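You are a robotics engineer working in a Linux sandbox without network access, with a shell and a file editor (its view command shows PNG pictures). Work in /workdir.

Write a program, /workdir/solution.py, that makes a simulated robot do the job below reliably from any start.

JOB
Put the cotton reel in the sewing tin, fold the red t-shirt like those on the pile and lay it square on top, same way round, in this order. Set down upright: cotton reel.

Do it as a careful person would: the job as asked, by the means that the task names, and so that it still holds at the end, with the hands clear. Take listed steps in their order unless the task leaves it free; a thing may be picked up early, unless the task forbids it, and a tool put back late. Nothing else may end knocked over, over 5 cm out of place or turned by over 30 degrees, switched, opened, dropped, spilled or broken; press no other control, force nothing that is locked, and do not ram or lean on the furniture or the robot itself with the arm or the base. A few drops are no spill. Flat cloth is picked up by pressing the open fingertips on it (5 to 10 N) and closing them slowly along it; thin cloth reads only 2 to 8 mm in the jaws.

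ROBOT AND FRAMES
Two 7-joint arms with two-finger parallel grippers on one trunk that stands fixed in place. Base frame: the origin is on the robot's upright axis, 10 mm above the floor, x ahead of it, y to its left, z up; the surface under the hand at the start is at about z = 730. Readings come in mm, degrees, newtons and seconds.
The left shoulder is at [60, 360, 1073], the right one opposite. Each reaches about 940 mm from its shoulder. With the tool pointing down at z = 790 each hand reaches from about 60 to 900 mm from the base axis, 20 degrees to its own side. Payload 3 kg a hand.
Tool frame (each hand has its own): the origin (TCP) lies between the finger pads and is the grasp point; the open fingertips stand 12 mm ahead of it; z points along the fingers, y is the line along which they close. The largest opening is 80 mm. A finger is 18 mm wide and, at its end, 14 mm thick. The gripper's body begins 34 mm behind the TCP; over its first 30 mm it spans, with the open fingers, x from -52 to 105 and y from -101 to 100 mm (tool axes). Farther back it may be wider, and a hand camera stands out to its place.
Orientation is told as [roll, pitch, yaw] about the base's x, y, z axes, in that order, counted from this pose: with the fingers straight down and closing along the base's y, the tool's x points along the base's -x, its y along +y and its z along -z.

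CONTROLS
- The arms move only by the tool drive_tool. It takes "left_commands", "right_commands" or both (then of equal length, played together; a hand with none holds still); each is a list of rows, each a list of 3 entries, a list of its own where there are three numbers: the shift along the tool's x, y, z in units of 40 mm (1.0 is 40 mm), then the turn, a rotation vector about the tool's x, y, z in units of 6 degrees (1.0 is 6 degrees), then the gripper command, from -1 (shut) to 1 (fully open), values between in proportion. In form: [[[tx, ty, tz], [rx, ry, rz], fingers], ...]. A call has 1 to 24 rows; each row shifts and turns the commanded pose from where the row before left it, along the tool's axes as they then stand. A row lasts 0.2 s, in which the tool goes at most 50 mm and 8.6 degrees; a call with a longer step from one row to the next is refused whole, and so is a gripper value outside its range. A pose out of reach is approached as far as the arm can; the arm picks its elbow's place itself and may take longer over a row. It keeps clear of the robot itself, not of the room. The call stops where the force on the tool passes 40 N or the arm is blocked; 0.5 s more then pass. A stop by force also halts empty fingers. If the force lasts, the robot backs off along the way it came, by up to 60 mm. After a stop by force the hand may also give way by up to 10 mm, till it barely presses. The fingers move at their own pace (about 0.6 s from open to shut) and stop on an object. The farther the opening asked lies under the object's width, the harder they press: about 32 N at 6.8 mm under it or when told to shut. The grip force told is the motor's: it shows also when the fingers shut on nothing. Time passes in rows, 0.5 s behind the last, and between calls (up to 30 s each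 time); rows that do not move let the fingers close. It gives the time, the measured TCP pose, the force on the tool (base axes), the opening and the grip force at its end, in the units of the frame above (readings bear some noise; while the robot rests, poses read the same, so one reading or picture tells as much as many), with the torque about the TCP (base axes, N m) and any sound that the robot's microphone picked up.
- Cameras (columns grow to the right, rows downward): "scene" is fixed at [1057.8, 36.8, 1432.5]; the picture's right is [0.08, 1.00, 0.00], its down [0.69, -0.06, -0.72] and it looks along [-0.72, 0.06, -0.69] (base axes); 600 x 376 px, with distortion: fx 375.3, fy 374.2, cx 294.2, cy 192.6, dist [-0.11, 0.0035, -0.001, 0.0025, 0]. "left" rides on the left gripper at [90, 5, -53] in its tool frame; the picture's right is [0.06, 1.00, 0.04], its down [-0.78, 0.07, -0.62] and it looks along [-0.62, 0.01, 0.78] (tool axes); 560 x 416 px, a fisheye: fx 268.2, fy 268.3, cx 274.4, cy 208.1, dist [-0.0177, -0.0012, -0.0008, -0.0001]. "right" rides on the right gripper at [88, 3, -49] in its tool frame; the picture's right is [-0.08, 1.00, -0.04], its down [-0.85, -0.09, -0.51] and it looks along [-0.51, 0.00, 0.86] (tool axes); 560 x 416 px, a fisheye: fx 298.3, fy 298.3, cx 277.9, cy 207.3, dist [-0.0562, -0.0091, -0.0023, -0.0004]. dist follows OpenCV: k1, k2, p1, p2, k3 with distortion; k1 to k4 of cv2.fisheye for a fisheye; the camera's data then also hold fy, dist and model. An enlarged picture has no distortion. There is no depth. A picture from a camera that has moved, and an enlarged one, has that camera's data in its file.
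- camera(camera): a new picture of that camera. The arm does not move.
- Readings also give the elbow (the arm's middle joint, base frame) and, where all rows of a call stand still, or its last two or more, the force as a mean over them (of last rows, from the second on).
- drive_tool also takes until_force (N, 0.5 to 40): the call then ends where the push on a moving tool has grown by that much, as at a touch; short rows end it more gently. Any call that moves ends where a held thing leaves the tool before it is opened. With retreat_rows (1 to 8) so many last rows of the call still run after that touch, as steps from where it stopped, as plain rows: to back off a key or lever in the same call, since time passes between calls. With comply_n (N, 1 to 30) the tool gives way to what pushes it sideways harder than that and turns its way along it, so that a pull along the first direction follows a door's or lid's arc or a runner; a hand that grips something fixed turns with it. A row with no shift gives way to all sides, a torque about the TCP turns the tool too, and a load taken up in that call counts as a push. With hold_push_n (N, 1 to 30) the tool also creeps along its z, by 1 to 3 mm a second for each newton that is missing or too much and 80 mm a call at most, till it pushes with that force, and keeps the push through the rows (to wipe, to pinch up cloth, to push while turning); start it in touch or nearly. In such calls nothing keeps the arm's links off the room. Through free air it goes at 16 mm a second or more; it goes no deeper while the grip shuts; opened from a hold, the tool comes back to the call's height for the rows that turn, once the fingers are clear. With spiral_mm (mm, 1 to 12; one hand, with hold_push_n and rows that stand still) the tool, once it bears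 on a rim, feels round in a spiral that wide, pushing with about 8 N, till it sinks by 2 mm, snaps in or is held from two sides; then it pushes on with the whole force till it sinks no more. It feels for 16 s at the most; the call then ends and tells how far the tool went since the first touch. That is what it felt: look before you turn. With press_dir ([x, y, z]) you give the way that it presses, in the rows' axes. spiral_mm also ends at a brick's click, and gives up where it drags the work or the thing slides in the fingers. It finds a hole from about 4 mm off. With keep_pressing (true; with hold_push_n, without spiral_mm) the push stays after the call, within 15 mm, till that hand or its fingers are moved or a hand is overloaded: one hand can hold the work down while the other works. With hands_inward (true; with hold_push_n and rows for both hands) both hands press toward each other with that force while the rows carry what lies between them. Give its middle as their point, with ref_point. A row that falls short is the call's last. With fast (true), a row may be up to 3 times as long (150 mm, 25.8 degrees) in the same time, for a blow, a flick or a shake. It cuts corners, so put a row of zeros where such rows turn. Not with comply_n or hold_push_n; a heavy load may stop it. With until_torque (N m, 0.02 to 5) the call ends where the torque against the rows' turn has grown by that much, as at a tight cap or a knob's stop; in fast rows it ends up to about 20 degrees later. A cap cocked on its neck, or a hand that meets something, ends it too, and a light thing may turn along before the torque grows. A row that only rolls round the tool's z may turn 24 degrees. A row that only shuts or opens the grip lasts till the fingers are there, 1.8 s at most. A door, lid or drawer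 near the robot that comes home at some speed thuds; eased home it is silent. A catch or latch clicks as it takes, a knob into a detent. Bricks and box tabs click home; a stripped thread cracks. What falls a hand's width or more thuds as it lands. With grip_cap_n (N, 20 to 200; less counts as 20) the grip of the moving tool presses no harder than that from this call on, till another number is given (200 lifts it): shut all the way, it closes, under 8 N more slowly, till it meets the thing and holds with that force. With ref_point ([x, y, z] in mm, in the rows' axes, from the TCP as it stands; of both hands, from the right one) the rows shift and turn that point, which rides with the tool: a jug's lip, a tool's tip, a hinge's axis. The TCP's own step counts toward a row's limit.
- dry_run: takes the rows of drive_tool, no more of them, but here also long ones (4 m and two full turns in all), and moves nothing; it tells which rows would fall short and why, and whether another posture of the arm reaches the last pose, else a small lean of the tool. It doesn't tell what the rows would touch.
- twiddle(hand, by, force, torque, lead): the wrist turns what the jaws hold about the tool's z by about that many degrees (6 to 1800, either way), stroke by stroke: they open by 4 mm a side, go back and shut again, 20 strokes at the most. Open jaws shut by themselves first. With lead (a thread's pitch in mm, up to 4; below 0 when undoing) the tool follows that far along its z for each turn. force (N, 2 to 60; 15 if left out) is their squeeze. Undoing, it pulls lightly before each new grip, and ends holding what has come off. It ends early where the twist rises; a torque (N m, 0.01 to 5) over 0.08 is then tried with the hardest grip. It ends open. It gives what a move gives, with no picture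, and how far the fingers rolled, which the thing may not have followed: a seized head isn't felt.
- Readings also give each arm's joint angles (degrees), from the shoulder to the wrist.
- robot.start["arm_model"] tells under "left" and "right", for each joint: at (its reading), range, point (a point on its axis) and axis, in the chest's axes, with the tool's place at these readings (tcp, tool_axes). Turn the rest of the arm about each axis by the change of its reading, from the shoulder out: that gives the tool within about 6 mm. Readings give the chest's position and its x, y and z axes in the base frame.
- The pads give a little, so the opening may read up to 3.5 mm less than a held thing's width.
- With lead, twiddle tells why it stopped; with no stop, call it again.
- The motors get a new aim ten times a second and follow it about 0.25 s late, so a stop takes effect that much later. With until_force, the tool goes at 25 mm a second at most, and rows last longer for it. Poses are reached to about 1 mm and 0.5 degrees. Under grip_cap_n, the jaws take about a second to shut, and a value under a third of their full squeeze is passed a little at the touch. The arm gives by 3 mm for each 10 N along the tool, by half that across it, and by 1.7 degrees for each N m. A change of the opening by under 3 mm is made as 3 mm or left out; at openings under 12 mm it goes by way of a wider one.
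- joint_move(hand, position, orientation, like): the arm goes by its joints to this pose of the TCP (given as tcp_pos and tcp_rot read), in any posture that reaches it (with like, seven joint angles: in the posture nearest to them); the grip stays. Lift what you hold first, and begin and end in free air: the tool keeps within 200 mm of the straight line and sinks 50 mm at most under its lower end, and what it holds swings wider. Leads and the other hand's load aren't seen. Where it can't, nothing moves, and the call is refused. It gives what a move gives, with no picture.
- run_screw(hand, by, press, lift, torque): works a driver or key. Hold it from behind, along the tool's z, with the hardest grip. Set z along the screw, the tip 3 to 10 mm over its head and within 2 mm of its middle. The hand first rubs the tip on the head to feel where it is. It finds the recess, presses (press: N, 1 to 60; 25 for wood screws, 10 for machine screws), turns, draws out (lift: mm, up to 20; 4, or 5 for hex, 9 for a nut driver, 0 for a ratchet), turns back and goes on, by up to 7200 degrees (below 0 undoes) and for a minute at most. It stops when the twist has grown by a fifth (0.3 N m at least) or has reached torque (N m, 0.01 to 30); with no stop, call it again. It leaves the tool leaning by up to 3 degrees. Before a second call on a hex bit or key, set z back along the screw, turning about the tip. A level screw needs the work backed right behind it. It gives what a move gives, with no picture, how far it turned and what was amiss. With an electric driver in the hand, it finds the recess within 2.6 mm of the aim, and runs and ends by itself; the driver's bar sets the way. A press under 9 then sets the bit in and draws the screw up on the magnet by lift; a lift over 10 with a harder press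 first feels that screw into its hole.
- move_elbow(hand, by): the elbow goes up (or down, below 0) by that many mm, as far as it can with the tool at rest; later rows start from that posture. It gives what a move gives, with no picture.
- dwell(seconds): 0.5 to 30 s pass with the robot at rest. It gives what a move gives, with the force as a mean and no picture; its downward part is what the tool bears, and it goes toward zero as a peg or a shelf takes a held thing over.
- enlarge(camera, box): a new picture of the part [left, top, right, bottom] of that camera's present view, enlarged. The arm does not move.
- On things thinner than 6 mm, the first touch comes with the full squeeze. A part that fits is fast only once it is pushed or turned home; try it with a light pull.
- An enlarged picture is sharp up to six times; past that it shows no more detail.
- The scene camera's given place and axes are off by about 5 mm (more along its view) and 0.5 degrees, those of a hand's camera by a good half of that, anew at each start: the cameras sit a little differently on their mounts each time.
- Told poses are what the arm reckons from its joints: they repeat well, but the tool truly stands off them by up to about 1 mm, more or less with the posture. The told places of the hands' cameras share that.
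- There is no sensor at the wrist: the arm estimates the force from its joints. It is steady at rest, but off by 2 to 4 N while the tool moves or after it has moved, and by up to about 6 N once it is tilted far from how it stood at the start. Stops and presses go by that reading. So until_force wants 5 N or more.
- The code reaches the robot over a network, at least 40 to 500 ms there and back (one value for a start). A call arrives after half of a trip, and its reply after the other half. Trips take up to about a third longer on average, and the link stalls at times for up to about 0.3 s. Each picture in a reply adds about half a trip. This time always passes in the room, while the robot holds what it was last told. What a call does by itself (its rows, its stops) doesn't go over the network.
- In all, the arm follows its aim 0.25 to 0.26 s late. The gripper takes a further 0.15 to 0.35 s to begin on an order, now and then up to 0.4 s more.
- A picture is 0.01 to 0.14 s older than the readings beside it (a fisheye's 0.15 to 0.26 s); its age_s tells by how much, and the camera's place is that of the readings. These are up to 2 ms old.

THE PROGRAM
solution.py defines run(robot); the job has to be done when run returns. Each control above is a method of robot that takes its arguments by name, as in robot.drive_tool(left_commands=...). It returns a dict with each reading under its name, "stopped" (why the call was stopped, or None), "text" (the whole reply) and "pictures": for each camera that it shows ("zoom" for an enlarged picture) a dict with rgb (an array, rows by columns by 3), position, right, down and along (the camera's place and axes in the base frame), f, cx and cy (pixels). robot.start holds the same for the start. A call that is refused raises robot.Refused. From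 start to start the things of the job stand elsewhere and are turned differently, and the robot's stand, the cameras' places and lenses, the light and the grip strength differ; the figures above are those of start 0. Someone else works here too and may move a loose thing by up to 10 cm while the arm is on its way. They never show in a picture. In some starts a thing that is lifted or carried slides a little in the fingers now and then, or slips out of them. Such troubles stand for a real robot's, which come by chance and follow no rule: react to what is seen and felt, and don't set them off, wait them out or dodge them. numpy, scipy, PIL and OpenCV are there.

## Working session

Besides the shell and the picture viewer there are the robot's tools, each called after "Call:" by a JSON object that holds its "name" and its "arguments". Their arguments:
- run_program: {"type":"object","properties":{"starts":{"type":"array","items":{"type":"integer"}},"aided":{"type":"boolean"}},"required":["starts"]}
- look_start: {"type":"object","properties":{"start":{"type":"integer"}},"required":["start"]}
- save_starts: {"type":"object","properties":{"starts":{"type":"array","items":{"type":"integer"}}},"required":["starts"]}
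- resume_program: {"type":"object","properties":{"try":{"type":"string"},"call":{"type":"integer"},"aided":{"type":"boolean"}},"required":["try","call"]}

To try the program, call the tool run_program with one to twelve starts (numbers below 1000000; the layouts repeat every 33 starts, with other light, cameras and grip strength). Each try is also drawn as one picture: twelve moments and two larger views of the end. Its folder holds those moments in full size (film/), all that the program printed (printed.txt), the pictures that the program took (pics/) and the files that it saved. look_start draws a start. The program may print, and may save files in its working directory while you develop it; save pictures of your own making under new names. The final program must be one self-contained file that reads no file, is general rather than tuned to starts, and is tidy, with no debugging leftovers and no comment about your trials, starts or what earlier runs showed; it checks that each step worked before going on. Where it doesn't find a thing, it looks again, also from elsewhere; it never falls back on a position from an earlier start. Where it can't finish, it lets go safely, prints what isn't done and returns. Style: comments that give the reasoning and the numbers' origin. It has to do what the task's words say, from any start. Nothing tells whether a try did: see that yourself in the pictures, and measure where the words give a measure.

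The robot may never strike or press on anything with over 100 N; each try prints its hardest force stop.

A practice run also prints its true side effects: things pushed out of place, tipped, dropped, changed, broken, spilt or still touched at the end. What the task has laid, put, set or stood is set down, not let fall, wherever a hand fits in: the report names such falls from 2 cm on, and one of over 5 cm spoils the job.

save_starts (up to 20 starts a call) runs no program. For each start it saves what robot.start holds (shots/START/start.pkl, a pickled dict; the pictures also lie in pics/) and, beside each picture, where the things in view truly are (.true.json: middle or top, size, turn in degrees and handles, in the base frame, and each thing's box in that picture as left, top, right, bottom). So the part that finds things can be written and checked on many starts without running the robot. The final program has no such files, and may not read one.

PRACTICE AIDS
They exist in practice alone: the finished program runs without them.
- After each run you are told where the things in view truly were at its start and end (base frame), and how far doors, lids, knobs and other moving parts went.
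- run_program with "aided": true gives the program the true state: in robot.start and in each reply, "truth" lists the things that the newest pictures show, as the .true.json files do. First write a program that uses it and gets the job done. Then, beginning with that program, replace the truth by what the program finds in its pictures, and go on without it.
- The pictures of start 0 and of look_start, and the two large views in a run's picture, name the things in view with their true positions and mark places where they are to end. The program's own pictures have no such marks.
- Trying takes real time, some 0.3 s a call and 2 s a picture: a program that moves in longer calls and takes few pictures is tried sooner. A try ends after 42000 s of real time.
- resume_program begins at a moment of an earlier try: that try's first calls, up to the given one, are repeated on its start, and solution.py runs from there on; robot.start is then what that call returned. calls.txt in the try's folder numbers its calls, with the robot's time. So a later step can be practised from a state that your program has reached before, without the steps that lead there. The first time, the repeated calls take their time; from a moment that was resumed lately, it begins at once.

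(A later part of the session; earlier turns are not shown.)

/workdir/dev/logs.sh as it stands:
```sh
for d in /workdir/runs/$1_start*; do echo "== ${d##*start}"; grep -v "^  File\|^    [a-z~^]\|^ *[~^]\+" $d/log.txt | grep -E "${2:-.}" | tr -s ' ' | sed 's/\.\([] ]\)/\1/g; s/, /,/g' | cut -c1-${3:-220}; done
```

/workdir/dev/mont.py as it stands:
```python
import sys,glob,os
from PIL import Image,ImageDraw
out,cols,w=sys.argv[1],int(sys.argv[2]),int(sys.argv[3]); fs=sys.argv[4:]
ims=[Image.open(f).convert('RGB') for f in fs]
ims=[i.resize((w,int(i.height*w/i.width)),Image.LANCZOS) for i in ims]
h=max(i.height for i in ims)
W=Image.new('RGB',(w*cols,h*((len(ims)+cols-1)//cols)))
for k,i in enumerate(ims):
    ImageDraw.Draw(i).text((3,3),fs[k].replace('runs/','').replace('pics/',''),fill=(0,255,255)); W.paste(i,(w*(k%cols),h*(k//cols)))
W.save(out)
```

```bash
cd /workdir && ls -lt dev | head -50; ls runs | tr '\n' ' '; grep -n "def lay_on_pile" -A32 dev/c_job_v2.py
```

```text
total 164
-rw-r--r-- 1 agent agent   252 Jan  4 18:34 m_all.py
-rw-r--r-- 1 agent agent   146 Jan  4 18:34 mk2.sh
-rw-r--r-- 1 agent agent  1113 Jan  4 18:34 starts.py
-rw-r--r-- 1 agent agent  3212 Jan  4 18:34 wrap.py
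-rw-r--r-- 1 agent agent 26008 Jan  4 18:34 c_job_v2.py
-rw-r--r-- 1 agent agent   209 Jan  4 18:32 logs.sh
-rw-r--r-- 1 agent agent  1813 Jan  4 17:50 m_k3.py
-rw-r--r-- 1 agent agent   466 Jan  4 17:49 mkair.sh
-rw-r--r-- 1 agent agent  2636 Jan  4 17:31 m_air.py
-rw-r--r-- 1 agent agent   782 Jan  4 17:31 ed.py
-rw-r--r-- 1 agent agent  1695 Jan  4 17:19 m_k2.py
-rw-r--r-- 1 agent agent  1902 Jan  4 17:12 m_k1.py
-rw-r--r-- 1 agent agent  1880 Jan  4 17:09 plan.py
-rw-r--r-- 1 agent agent  1422 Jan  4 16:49 vis.py
-rw-r--r-- 1 agent agent  2123 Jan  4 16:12 e13.py
-rw-r--r-- 1 agent agent  1311 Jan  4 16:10 e12.py
-rw-r--r-- 1 agent agent  2604 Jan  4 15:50 e11.py
-rw-r--r-- 1 agent agent  1014 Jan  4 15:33 e10.py
-rw-r--r-- 1 agent agent   629 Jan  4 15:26 e9.py
-rw-r--r-- 1 agent agent  3364 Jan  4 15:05 e8.py
-rw-r--r-- 1 agent agent  6320 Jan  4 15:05 f1.py
-rw-r--r-- 1 agent agent  6218 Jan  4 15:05 lib0.py
-rw-r--r-- 1 agent agent  1102 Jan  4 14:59 e7.py
-rw-r--r-- 1 agent agent   183 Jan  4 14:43 last.sh
-rw-r--r-- 1 agent agent  1555 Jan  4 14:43 e6.py
-rw-r--r-- 1 agent agent  1474 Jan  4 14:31 e5.py
-rw-r--r-- 1 agent agent  1586 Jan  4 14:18 e4.py
-rw-r--r-- 1 agent agent   956 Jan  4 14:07 e3.py
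-rw-r--r-- 1 agent agent   918 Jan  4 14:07 off.py
-rw-r--r-- 1 agent agent   383 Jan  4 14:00 e2.py
-rwxr-xr-x 1 agent agent   296 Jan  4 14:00 mk.sh
-rw-r--r-- 1 agent agent   501 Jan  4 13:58 mont.py
-rw-r--r-- 1 agent agent  1559 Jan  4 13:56 e1.py
002_start1 004_start2 005_start2 005_start20 005_start31 006_start1 006_start2 006_start20 006_start31 006_start34 006_start35 007_start2 008_start2 009_start2 010_start2 011_start2 012_start2 013_start1 013_start2 013_start31 013_start34 013_start35 014_start2 015_start1 016_start0 016_start1 016_start2 016_start33 016_start34 016_start35 017_start11 017_start12 017_start17 017_start18 017_start21 017_start22 017_start24 017_start33 017_start38 017_start4 018_start0 018_start1 018_start25 018_start30 018_start35 018_start8 019_start0 019_start1 019_start2 019_start3 019_start31 019_start5 020_start0 020_start1 020_start2 020_start3 021_start0 022_start1 022_start13 022_start9 023_start0 023_start3 023_start5 024_start0 025_start0 026_start0 026_start1 026_start12 026_start13 026_start19 026_start2 026_start25 026_start8 027_start0 027_start1 027_start12 027_start13 027_start2 027_start25 027_start34 027_start35 466:    def lay_on_pile(self):
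467-        self.turn_packet()
468-        packet = self.packet
469-        poses = {}
470-        for hand, side in SIDE.items():
471-            guess = packet.at(packet.length / 2, side * packet.width / 2)
472-            self.travel(hand, self.corner_pose(packet, side, guess).moved(75 * UP + 15 * side * packet.left))
473-            view = self.glance(hand, guess + 8 * UP, 110)
474-            poses[hand] = self.corner_pose(packet, side, find_corner(view.points[self.cloth(view)], guess, packet.ahead, side * packet.left))
475-        self.close_on(poses, {hand: np.zeros(3) for hand in SIDE})
476-        held = Frame(at_height(np.mean([pose.point for pose in self.hands.pose.values()], axis=0), self.table), packet.heading)
477-        self.carry(held, [(-10, 70, 8), (-60, 170, 15), (-100, 240, 15), (-100, 310, 15)], SPLAY, 10)
478-        pile = self.pile
479-        self.carry(pile, [(-110, 245, 15), (-110, 185, 15), (-55, 150, 15), (10, 90, 12), (55, 50, 8)], SPLAY, 12)
480-        self.carry(pile, [(pile.length / 2 - 20, 22, 0)], SPLAY, 6)
481-        self.hands.grip(SIDE, 75)
482-        self.hands.shift(SIDE, 70 * UP, step=20)
483-        self.park("left")
484-        self.look("right", pile.origin, 300, 260)
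485-
486-
487-FOLD_ROOM = 7
488-SH_BITE = 26
489-SPLAY = 32
```

```bash
cd /workdir; cat dev/e13.py dev/e12.py dev/e11.py | cut -c1-220; for d in 014_start2 015_start1; do echo == $d; cat runs/$d/printed.txt runs/$d/log.txt 2>/dev/null | cut -c1-220 | tail -14; done
```

```text
VAR=[dict(bite=22,w=37),dict(bite=22,w=37,tilt=4),dict(bite=30,w=45),dict(bite=26,w=34,sh=0),dict(bite=34,w=26),dict(bite=44,w=36),dict(bite=22,w=37,tilt=10),dict(bite=15,w=30,tilt=4)]
def trial(b,F,k,pics):
    v=VAR[k]; bite,w=v['bite'],v['w']; sh=v.get('sh',1)
    oc=np.array(b.truth['red t-shirt']['own_corners']); oc[:,2]=b.Z
    sd=unit(F.v*np.cos(.42)-F.u*np.sin(.42)); along=unit(F.u*np.cos(.42)+F.v*np.sin(.42))
    E={'right':oc[0]+F.u*np.random.uniform(12,30),'left':oc[2]-along*np.random.uniform(25,50)}; D={'right':-F.v,'left':sd}; I={'right':0,'left':2}
    E0={'right':F(0,-182),'left':F(387,274)}
    b.via({h:[(E[h]+D[h]*(w/2-bite)+UP*z,rot(np.cross(UP,D[h]),v.get('tilt',0))@jaw(D[h]),w) for z in(45,19+v.get('tilt',0)*.4)] for h in E})
    n=int((w-8)/4.5); ws=list(np.linspace(w,8,n+1)[1:])+[0,0,0]; lag=[w]+ws
    paths={h:[(*b.pose(h),w)]*4+[(b.pose(h)[0]-D[h]*sh*(w-max(l,3))/2,b.pose(h)[1],x) for x,l in zip(ws,lag)] for h in E}
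    b.play(paths,hold_push_n=7)
    r0=dict(b.last)
    if pics: b.cam('right')
    P={h:b.pose(h)[0] for h in E}
    b.via({h:[(P[h]+UP*50-D[h]*15,None,0)] for h in E},step=20); b.cam('right' if pics else 'left'); o2=np.array(b.truth['red t-shirt']['own_corners'])
    print('T',k,*['%s z%.1f w%.1f %.1f g%.0f corner %s'%(h[0],r0[h+'_tcp_pos'][2]-b.Z,r0[h+'_gripper_width'],b.last[h+'_gripper_width'],b.last[h+'_grasp_force'],[int((o2[I[h]]-b.pose(h)[0])@D[h]),int(o2[I[h]][2]-b.pose(h
    back={h:P[h]+D[h]*(4+max(0,(E0[h]-oc[I[h]])@D[h]))+UP*8 for h in E}
    b.via({h:[(back[h],None,0)]+[(None,None,50)]*4+[(back[h]+D[h]*25,None,None),(back[h]+D[h]*45+UP*25,None,None)] for h in E},step=25); b.cam('left')
    o3=np.array(b.truth['red t-shirt']['own_corners']); print('  after',*[[int((o3[I[h]]-oc[I[h]])@D[h]),int(o3[I[h]][2]-b.Z)] for h in E])
def run(robot):
    b=Bot(robot); t0=time.time(); n=start_no(robot); np.random.seed(n)
    b.Z=b.truth['cotton reel']['foot_top_z'][0]
    reel(b); F=true_frame(b)
    for i,k in enumerate(list(np.random.permutation(8))+list(np.random.permutation(8))): trial(b,F,k,i<8)
    print(time.time()-t0)
def run(robot):
    b=Bot(robot); t0=time.time()
    b.via({'left':[(V(600,250,1220),rpy(0,22,0),80)],'right':[(V(560,-200,1170),rpy(0,22,0),80)]}); b.cam('left'); b.cam('right'); b.cam('scene')
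    pickle.dump(b.truth,open('truth.pkl','wb'))
    b.Z=b.truth['cotton reel']['foot_top_z'][0]; G=pile_frame(b)
    b.via({'left':[(V(500,400,1100),rpy(0,0,0),80)],'right':[(G(70,0,230),rpy(0,22,G.yaw),80)]}); b.cam('right')
    r=b.truth['cotton reel']; p=V(*r['centre'][:2],r['foot_top_z'][1]-10); t=V(*b.truth['sewing tin']['centre'][:2],p[2]+5)
    b.via({'right':[(p+UP*120,rpy(0,0,0),80),(p+UP*60,None,None)]}); b.cam('right'); r2=b.truth['cotton reel']; print('reel',r,r2)
    p=V(*r2['centre'][:2],r2['foot_top_z'][1]-12)
    b.go('right',p,step=20); b.still({'right':[0]}); b.info('grip',['right']); b.cam('right')
    b.via({'right':[(p+UP*100,None,None),(t+UP*100,None,None)]}); b.info('over',['right']); b.cam('right'); print(b.truth['cotton reel'],b.truth['sewing tin_top'])
    t[:2]=b.truth['sewing tin_top']['top'][:2]
    b.via({'right':[(t+UP*80,None,None),(t+UP*20,None,None)]}); b.go('right',t-UP*12,step=4,until_force=6); b.info('down',['right']); print(b.truth['cotton reel']); b.still({'right':[50]}); b.go('right',t+UP*110,w=50); b
def edge_at(b,F):
    s=b.truth['red t-shirt']; oc=F.loc(s['own_corners'])
    return (oc[0][1]-182)/2+5,(oc[3][1]-274)/2+5
def flip(b,F,cL,mode,bite=22,aL=440):
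    e0,e1=edge_at(b,F); print('edges',e0,e1)
    E={'right':F(22,e0),'left':F(aL,e1)}
    pinch(b,{h:(E[h]+F.v*bite,-F.v,bite+22,jaw(F.v)) for h in E},h0=20,n=10); b.cam('left'); b.cam('right')
    P={h:b.pose(h) for h in E}; cf=cL-215
    if mode=='high': pts=[(-70,60,0),(cf+165,395,0),(cf+150,360,0),(cf,205,0)]
    else: pts=[(-95,60,0),(cf-55,200,0)]
    mk=lambda pts:{h:[(F(F.loc(P[h][0])[0],c,z),rot(F.u,-t)@P[h][1],0) for c,z,t in pts] for h in E}
    b.via(mk(pts),step=22); b.cam('scene'); tell(b,F,'up'); b.info('up')
    b.via(mk([(cf+10,195,5),(cf+60,160,10),(cf+120,105,20),(cf+165,55,25),(cf+195,30,25)]),step=22); b.cam('scene'); tell(b,F,'over'); b.info('over')
    b.via({h:[(None,None,40),(b.pose(h)[0]+F.v*25+UP*5,None,None),(b.pose(h)[0]+F.v*45+UP*50,None,None)] for h in E},step=20)
def run(robot):
    b=Bot(robot); t0=time.time(); n=start_no(robot)
    b.scene=robot.start['pictures']['scene']; b.Z=b.truth['cotton reel']['foot_top_z'][0]; G=pile_frame(b)
    reel(b)
    F=true_frame(b)
    side_fold(b,F,-1); b.cam('scene'); F=half_frame(b); tell(b,F,'half')
    flip(b,F,20,'high' if n<33 else 'mid',aL=440 if n%33 else 415)
    rise(b,S,100); b.go('right',V(420,-250,b.Z+250),rpy(0,0,90)); b.go('left',F(220,-90,420),rpy(0,22,0),80); b.cam('left'); tell(b,F,'flipped')
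    F=strip_frame(b); tell(b,F,'strip')
    back=0
    while np.linalg.norm((F(475-back,-85)-V(60,-360,0))[:2])>780: back+=5
    print('back',back)
    if back>0:
        slide(b,{'left':(F(back+40,0),rpy(0,0,F.yaw-90))},{'left':(-back*F.u,0)},h0=24); rise(b,['left'],120); b.cam('scene'); tell(b,F,'back')
    F=strip_frame(b)
    b.go('left',F(460,110,130),RR(F,1))
    H,c0=shoulders(b,F,28)
    both(b,H,[(-15,70,0,5),(-100,190,-15,12),(-180,280,-30,15),(-200,545,-40,15)],c0); b.cam('scene'); tell(b,H,'hang')
    both(b,G,[(115,480,-45,15)],c0); b.cam('scene'); tell(b,G,'hang')
    both(b,G,[(110,455,-45,15),(70,425,-40,15),(-110,250,0,12)],c0); zoom_at(b,G(0,0,100),280); tell(b,G,'half')
    both(b,G,[(-105,220,5,12),(-40,170,10,12),(40,100,15,12),(85,55,20,12),(100,33,20,12)],c0); b.cam('left'); tell(b,G,'laid')
    b.via({h:[(None,None,40),(b.pose(h)[0]+G.u*25+UP*5,None,None),(b.pose(h)[0]+G.u*25+UP*60,None,None)] for h in S},step=15)
    b.via({'left':[(V(500,200,1000),rpy(0,0,-45),80)]}); b.via({'right':[(G(0,0,200),rpy(0,22,G.yaw),80)]}); b.cam('right'); zoom_at(b,G(0,0,0),220); tell(b,G,'end')
    print(time.time()-t0)
== 014_start2
stretch [[344, 475, 455, 442, 387], [546, 610, 596, 587, 564]]
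stretch [[322, 271], [545, 537]]
laid own [[-110, 61, 16], [-103, -65, 15], [-46, 43, 20], [-43, -17, 12]] neck [-92. -19.   3.] cor [[90, 102], [-110, 107], [-111, -110], [90, -115]] top 56.0 {'lies_open': 0.24}
laid t=123.0 L p[376.2, -197.7, 817.7] r[-0.2, -6.0, -38.0] F[0.7, 0.5, 2.8] w4.8 g20.6 R p[421.1, -376.3, 816.4] r[0.3, -5.8, 66.0] F[-0.6, 2.7, -0.2] w7.5 g19.5 
end own [[-119, 51, 16], [-116, -52, 19], [-47, 45, 16], [-43, -17, 12]] neck [-99. -19.   2.] cor [[93, 104], [-121, 101], [-111, -112], [93, -114]] top 46.0 {'lies_open': 0.26}
== 015_start1
stretch [[635, 505, 409, 485], [509, 374, 273, 386]]
hang own [[-202, -12, 91], [-199, 32, 82], [-226, 88, 394], [-253, -84, 412]] neck [-181.   -5.  541.] cor [[-228, 89], [-253, -84], [-175, -89], [-170, 87]] top 562.0 {'lies_open': 0.08}
stretch [[369], [556]]
hang own [[-122, -14, 28], [-123, 25, 20], [-150, 90, 334], [-176, -85, 353]] neck [-99.  -4. 477.] cor [[-91, 87], [-151, 93], [-176, -85], [-89, -81]] top 500.0 {'lies_open': 0.08}
stretch [[322, 330, 311], [527, 526, 501]]
touch own [[-146, -18, -55], [-155, 52, -37], [-39, 90, 195], [-58, -92, 214]] neck [ 16.  -5. 339.] cor [[16, 94], [-137, 92], [-141, -79], [18, -88]] top 360.0 {'lies_open': 0.18}
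stretch [[365], [526]]
half own [[-149, -20, -50], [-161, 51, -27], [58, 88, 89], [41, -92, 110]] neck [128.  -5. 229.] cor [[129, 91], [-137, 91], [-146, -81], [118, -98]] top 248.0 {'lies_open': 0.29}
stretch [[359, 281, 186, 153, 148], [522, 483, 447, 439, 439]]
SHORT 71 None ['right hand out of reach, approached as far as the arm can: row 12 (row 12: joint 4, 6 at its end (1 is at the shoulder); short by 21.0 mm and 2.0 degrees)']
laid own [[-150, -20, -48], [-161, 50, -26], [31, 71, 11], [3, -67, 10]] neck [-50.  -1.  84.] cor [[95, 98], [-137, 91], [-147, -81], [82, -92]] top 103.0 {'lies_open': 0.25}
SHORT 61 None ['right hand out of reach, approached as far as the arm can: row 2 (row 2: joint 4, 6 at its end (1 is at the shoulder); short by 8.0 mm and 0.0 degrees)']
SHORT 85 None ['right hand out of reach, approached as far as the arm can: row 8 (row 8: joint 5, 6, 7 at its end (1 is at the shoulder); short by 8.0 mm and 7.0 degrees)']
end own [[-149, -20, -49], [-161, 51, -27], [32, 71, 11], [3, -67, 10]] neck [-90.  -5.  21.] cor [[95, 98], [-137, 91], [-147, -82], [83, -92]] top 41.0 {'lies_open': 0.26}
```

```bash
cd /workdir && bash dev/logs.sh 027 "^neck|close_on|shut" 120 | awk '/^==/{print;next} {a[NR]=$0} /^neck/{print a[NR-2]; print a[NR-1]; print}'; fs=""; for p in 0:119 1:110 12:123 13:112 2:116 34:111; do s=${p%:*}; n=${p#*:}; l=($(ls runs/027_start$s/pics/*_left.png | awk -F/ -v n=$n '{if ($4+0<=n) print}' | tail -2)); fs="$fs ${l[0]} ${l[1]}"; done; python3 dev/mont.py /tmp/a.png 4 480 $fs
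```

```text
== 0
 shut 3.9/8 3.6/9 lean 7 7
#105-109 t243 close_on l w3.1 g25 z16 r w3.4 g27 z16
neck 70 406.4 399.3
== 1
 shut 5.0/3 4.5/4 lean 7 7
#96-100 t262 close_on l w3.1 g19 z15 r w3.6 g21 z16
neck 80 396.8 379.1
== 12
 shut 4.0/9 4.0/8 lean 7 7
#110-114 t277 close_on l w3.2 g32 z16 r w3.4 g33 z18
neck 40 438.4 428.2
== 13
 shut 4.2/8 4.5/7 lean 7 7
#98-102 t256 close_on l w3.6 g24 z16 r w3.6 g23 z16
neck 230 240.9 221.9
== 2
 shut 5.0/4 6.0/11 lean 7 7
#102-106 t253 close_on l w3.8 g21 z16 r w7.8 g3 z16
neck 40 433.0 426.0
== 25
== 34
 shut 4.0/11 3.8/12 lean 7 7
#97-101 t271 close_on l w3.4 g36 z16 r w3.4 g31 z16
neck 30 445.7 430.1
== 35
 shut 3.1/35 3.4/35 lean 7 7
#96-98 t228 close_on l w3.1 g35 z15 r w3.4 g35 z15
neck 20 455.3 444.9
```

View /tmp/a.png

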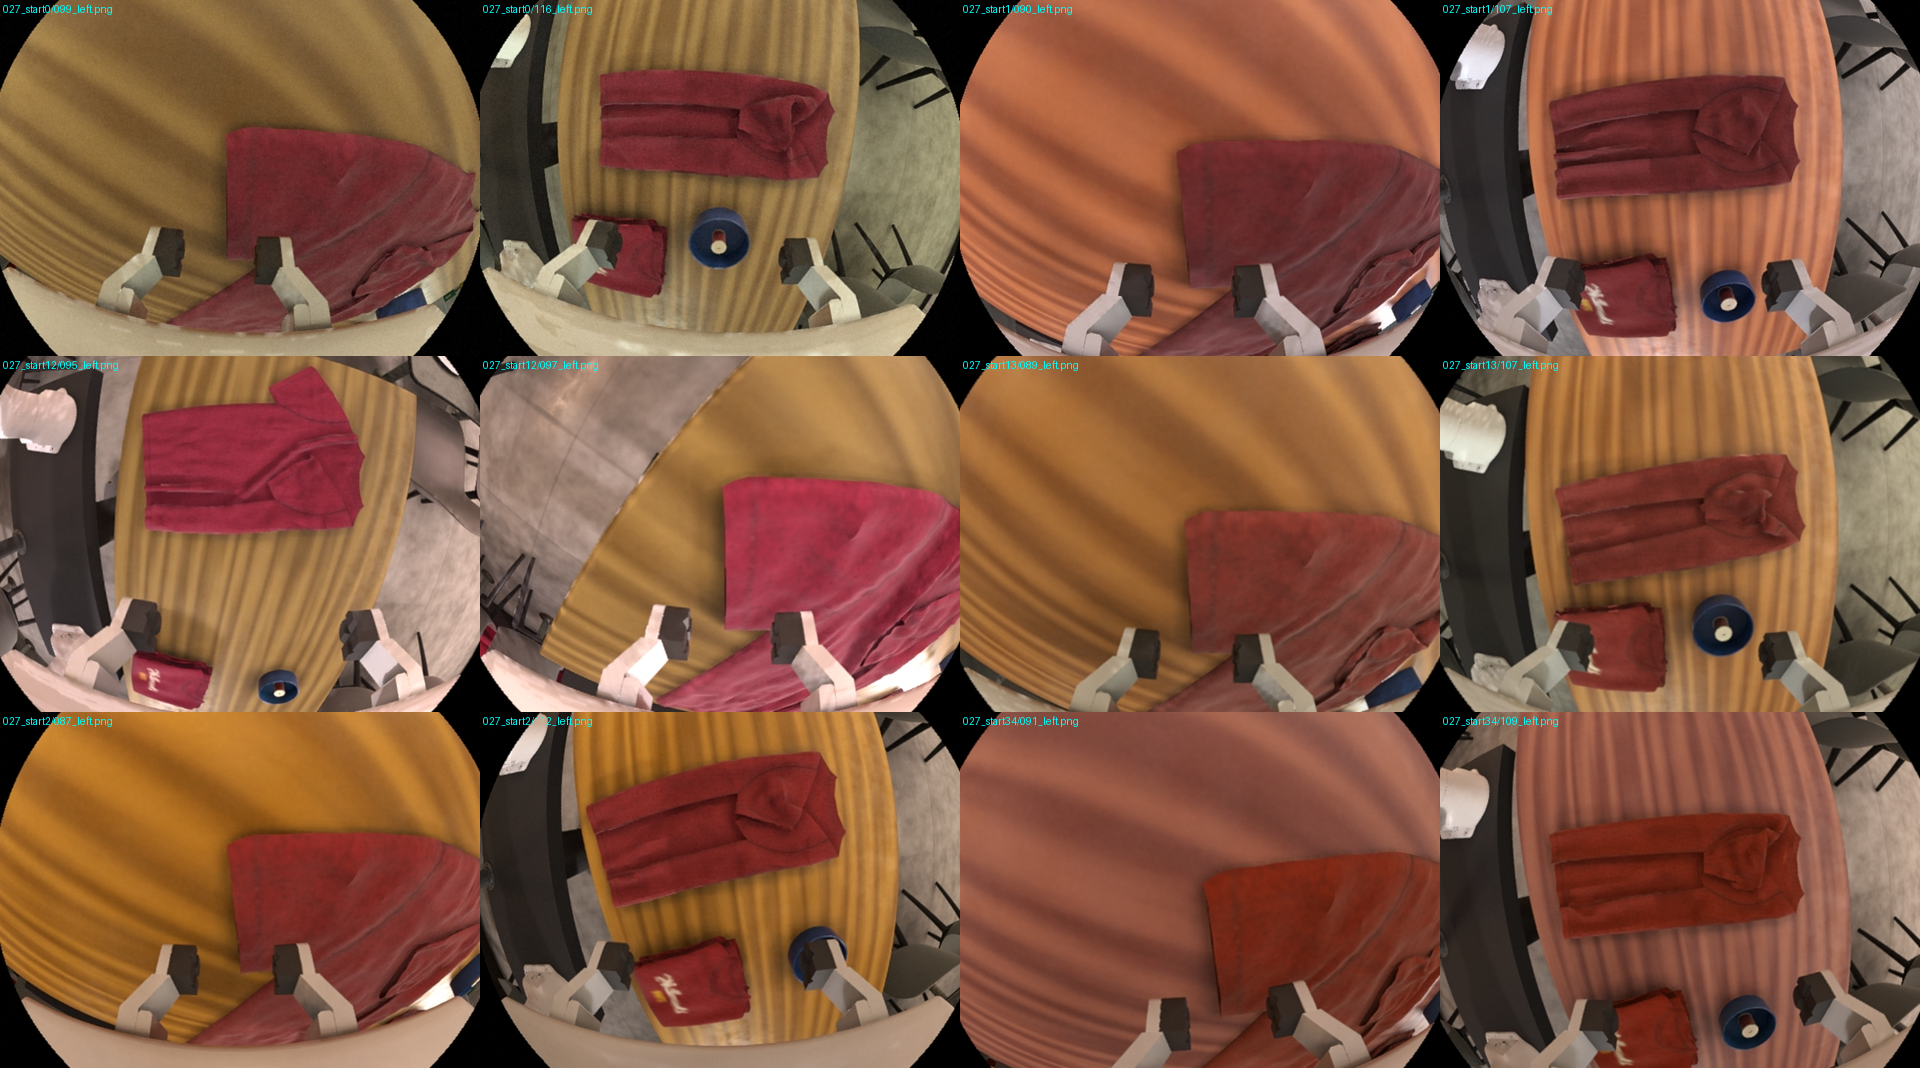

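```bash
cd /workdir && fs=""; for s in 0 1 12 13 2 34; do l=($(ls runs/027_start$s/pics/*_left.png | tail -5)); fs="$fs ${l[0]} ${l[1]}"; done; python3 dev/mont.py /tmp/a.png 4 440 $fs
```

```text
(no output)
```

View /tmp/a.png

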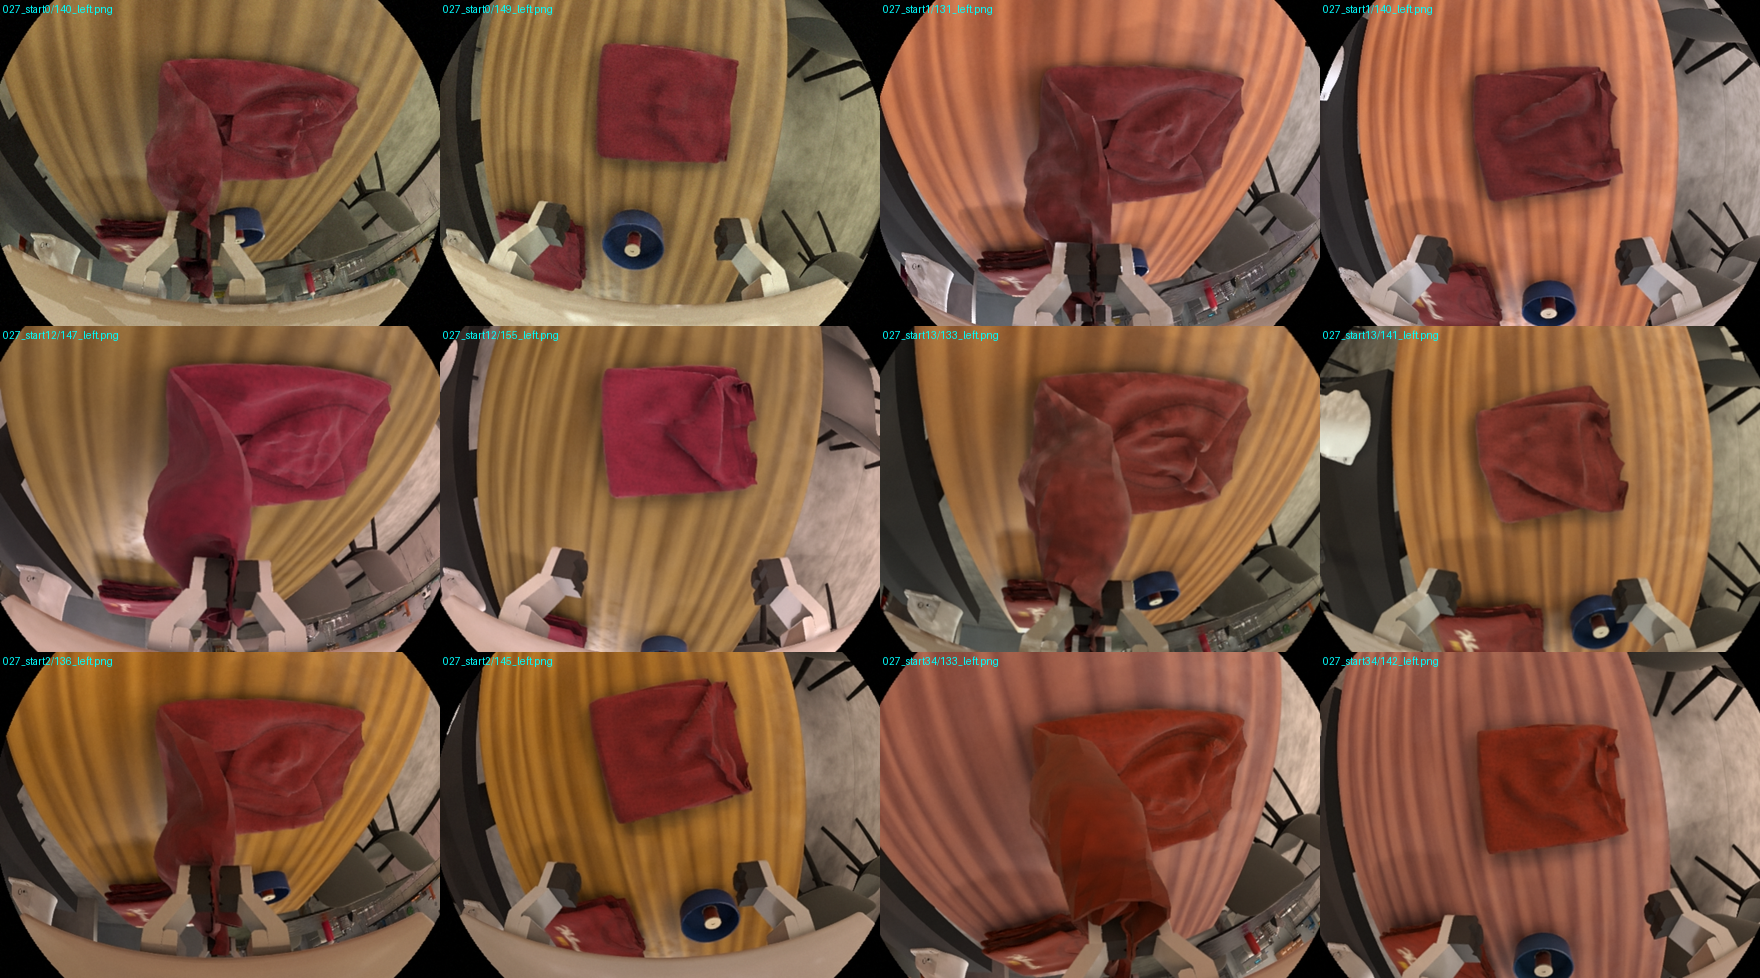

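```bash
cd /workdir && cat runs/016_start*/printed.txt runs/016_start*/log.txt 2>/dev/null | grep -A1 "^T " | grep -v "^--" | paste - - | sed 's/corner//g; s/, /,/g; s/  */ /g' | sort -u -k2,2n -k3 | awk '$2==4||$2==5||$2==7||$2==6' | cut -c1-130 | awk '{c[$2]++; if (c[$2]<=8) print}'; l=$(ls runs/027_start12/pics/*_left.png | tail -6 | head -1); r=$(ls runs/027_start12/pics/*_right.png | tail -3 | head -1); python3 - $l $r <<'E'
import sys
from PIL import Image
o=Image.new('RGB',(1600,600))
for i,f in enumerate(sys.argv[1:]): o.paste(Image.open(f).crop((120,176,440,416)).resize((800,600),Image.LANCZOS),(800*i,0))
o.save('/tmp/a.png')
E
```

```text
(no output)
```

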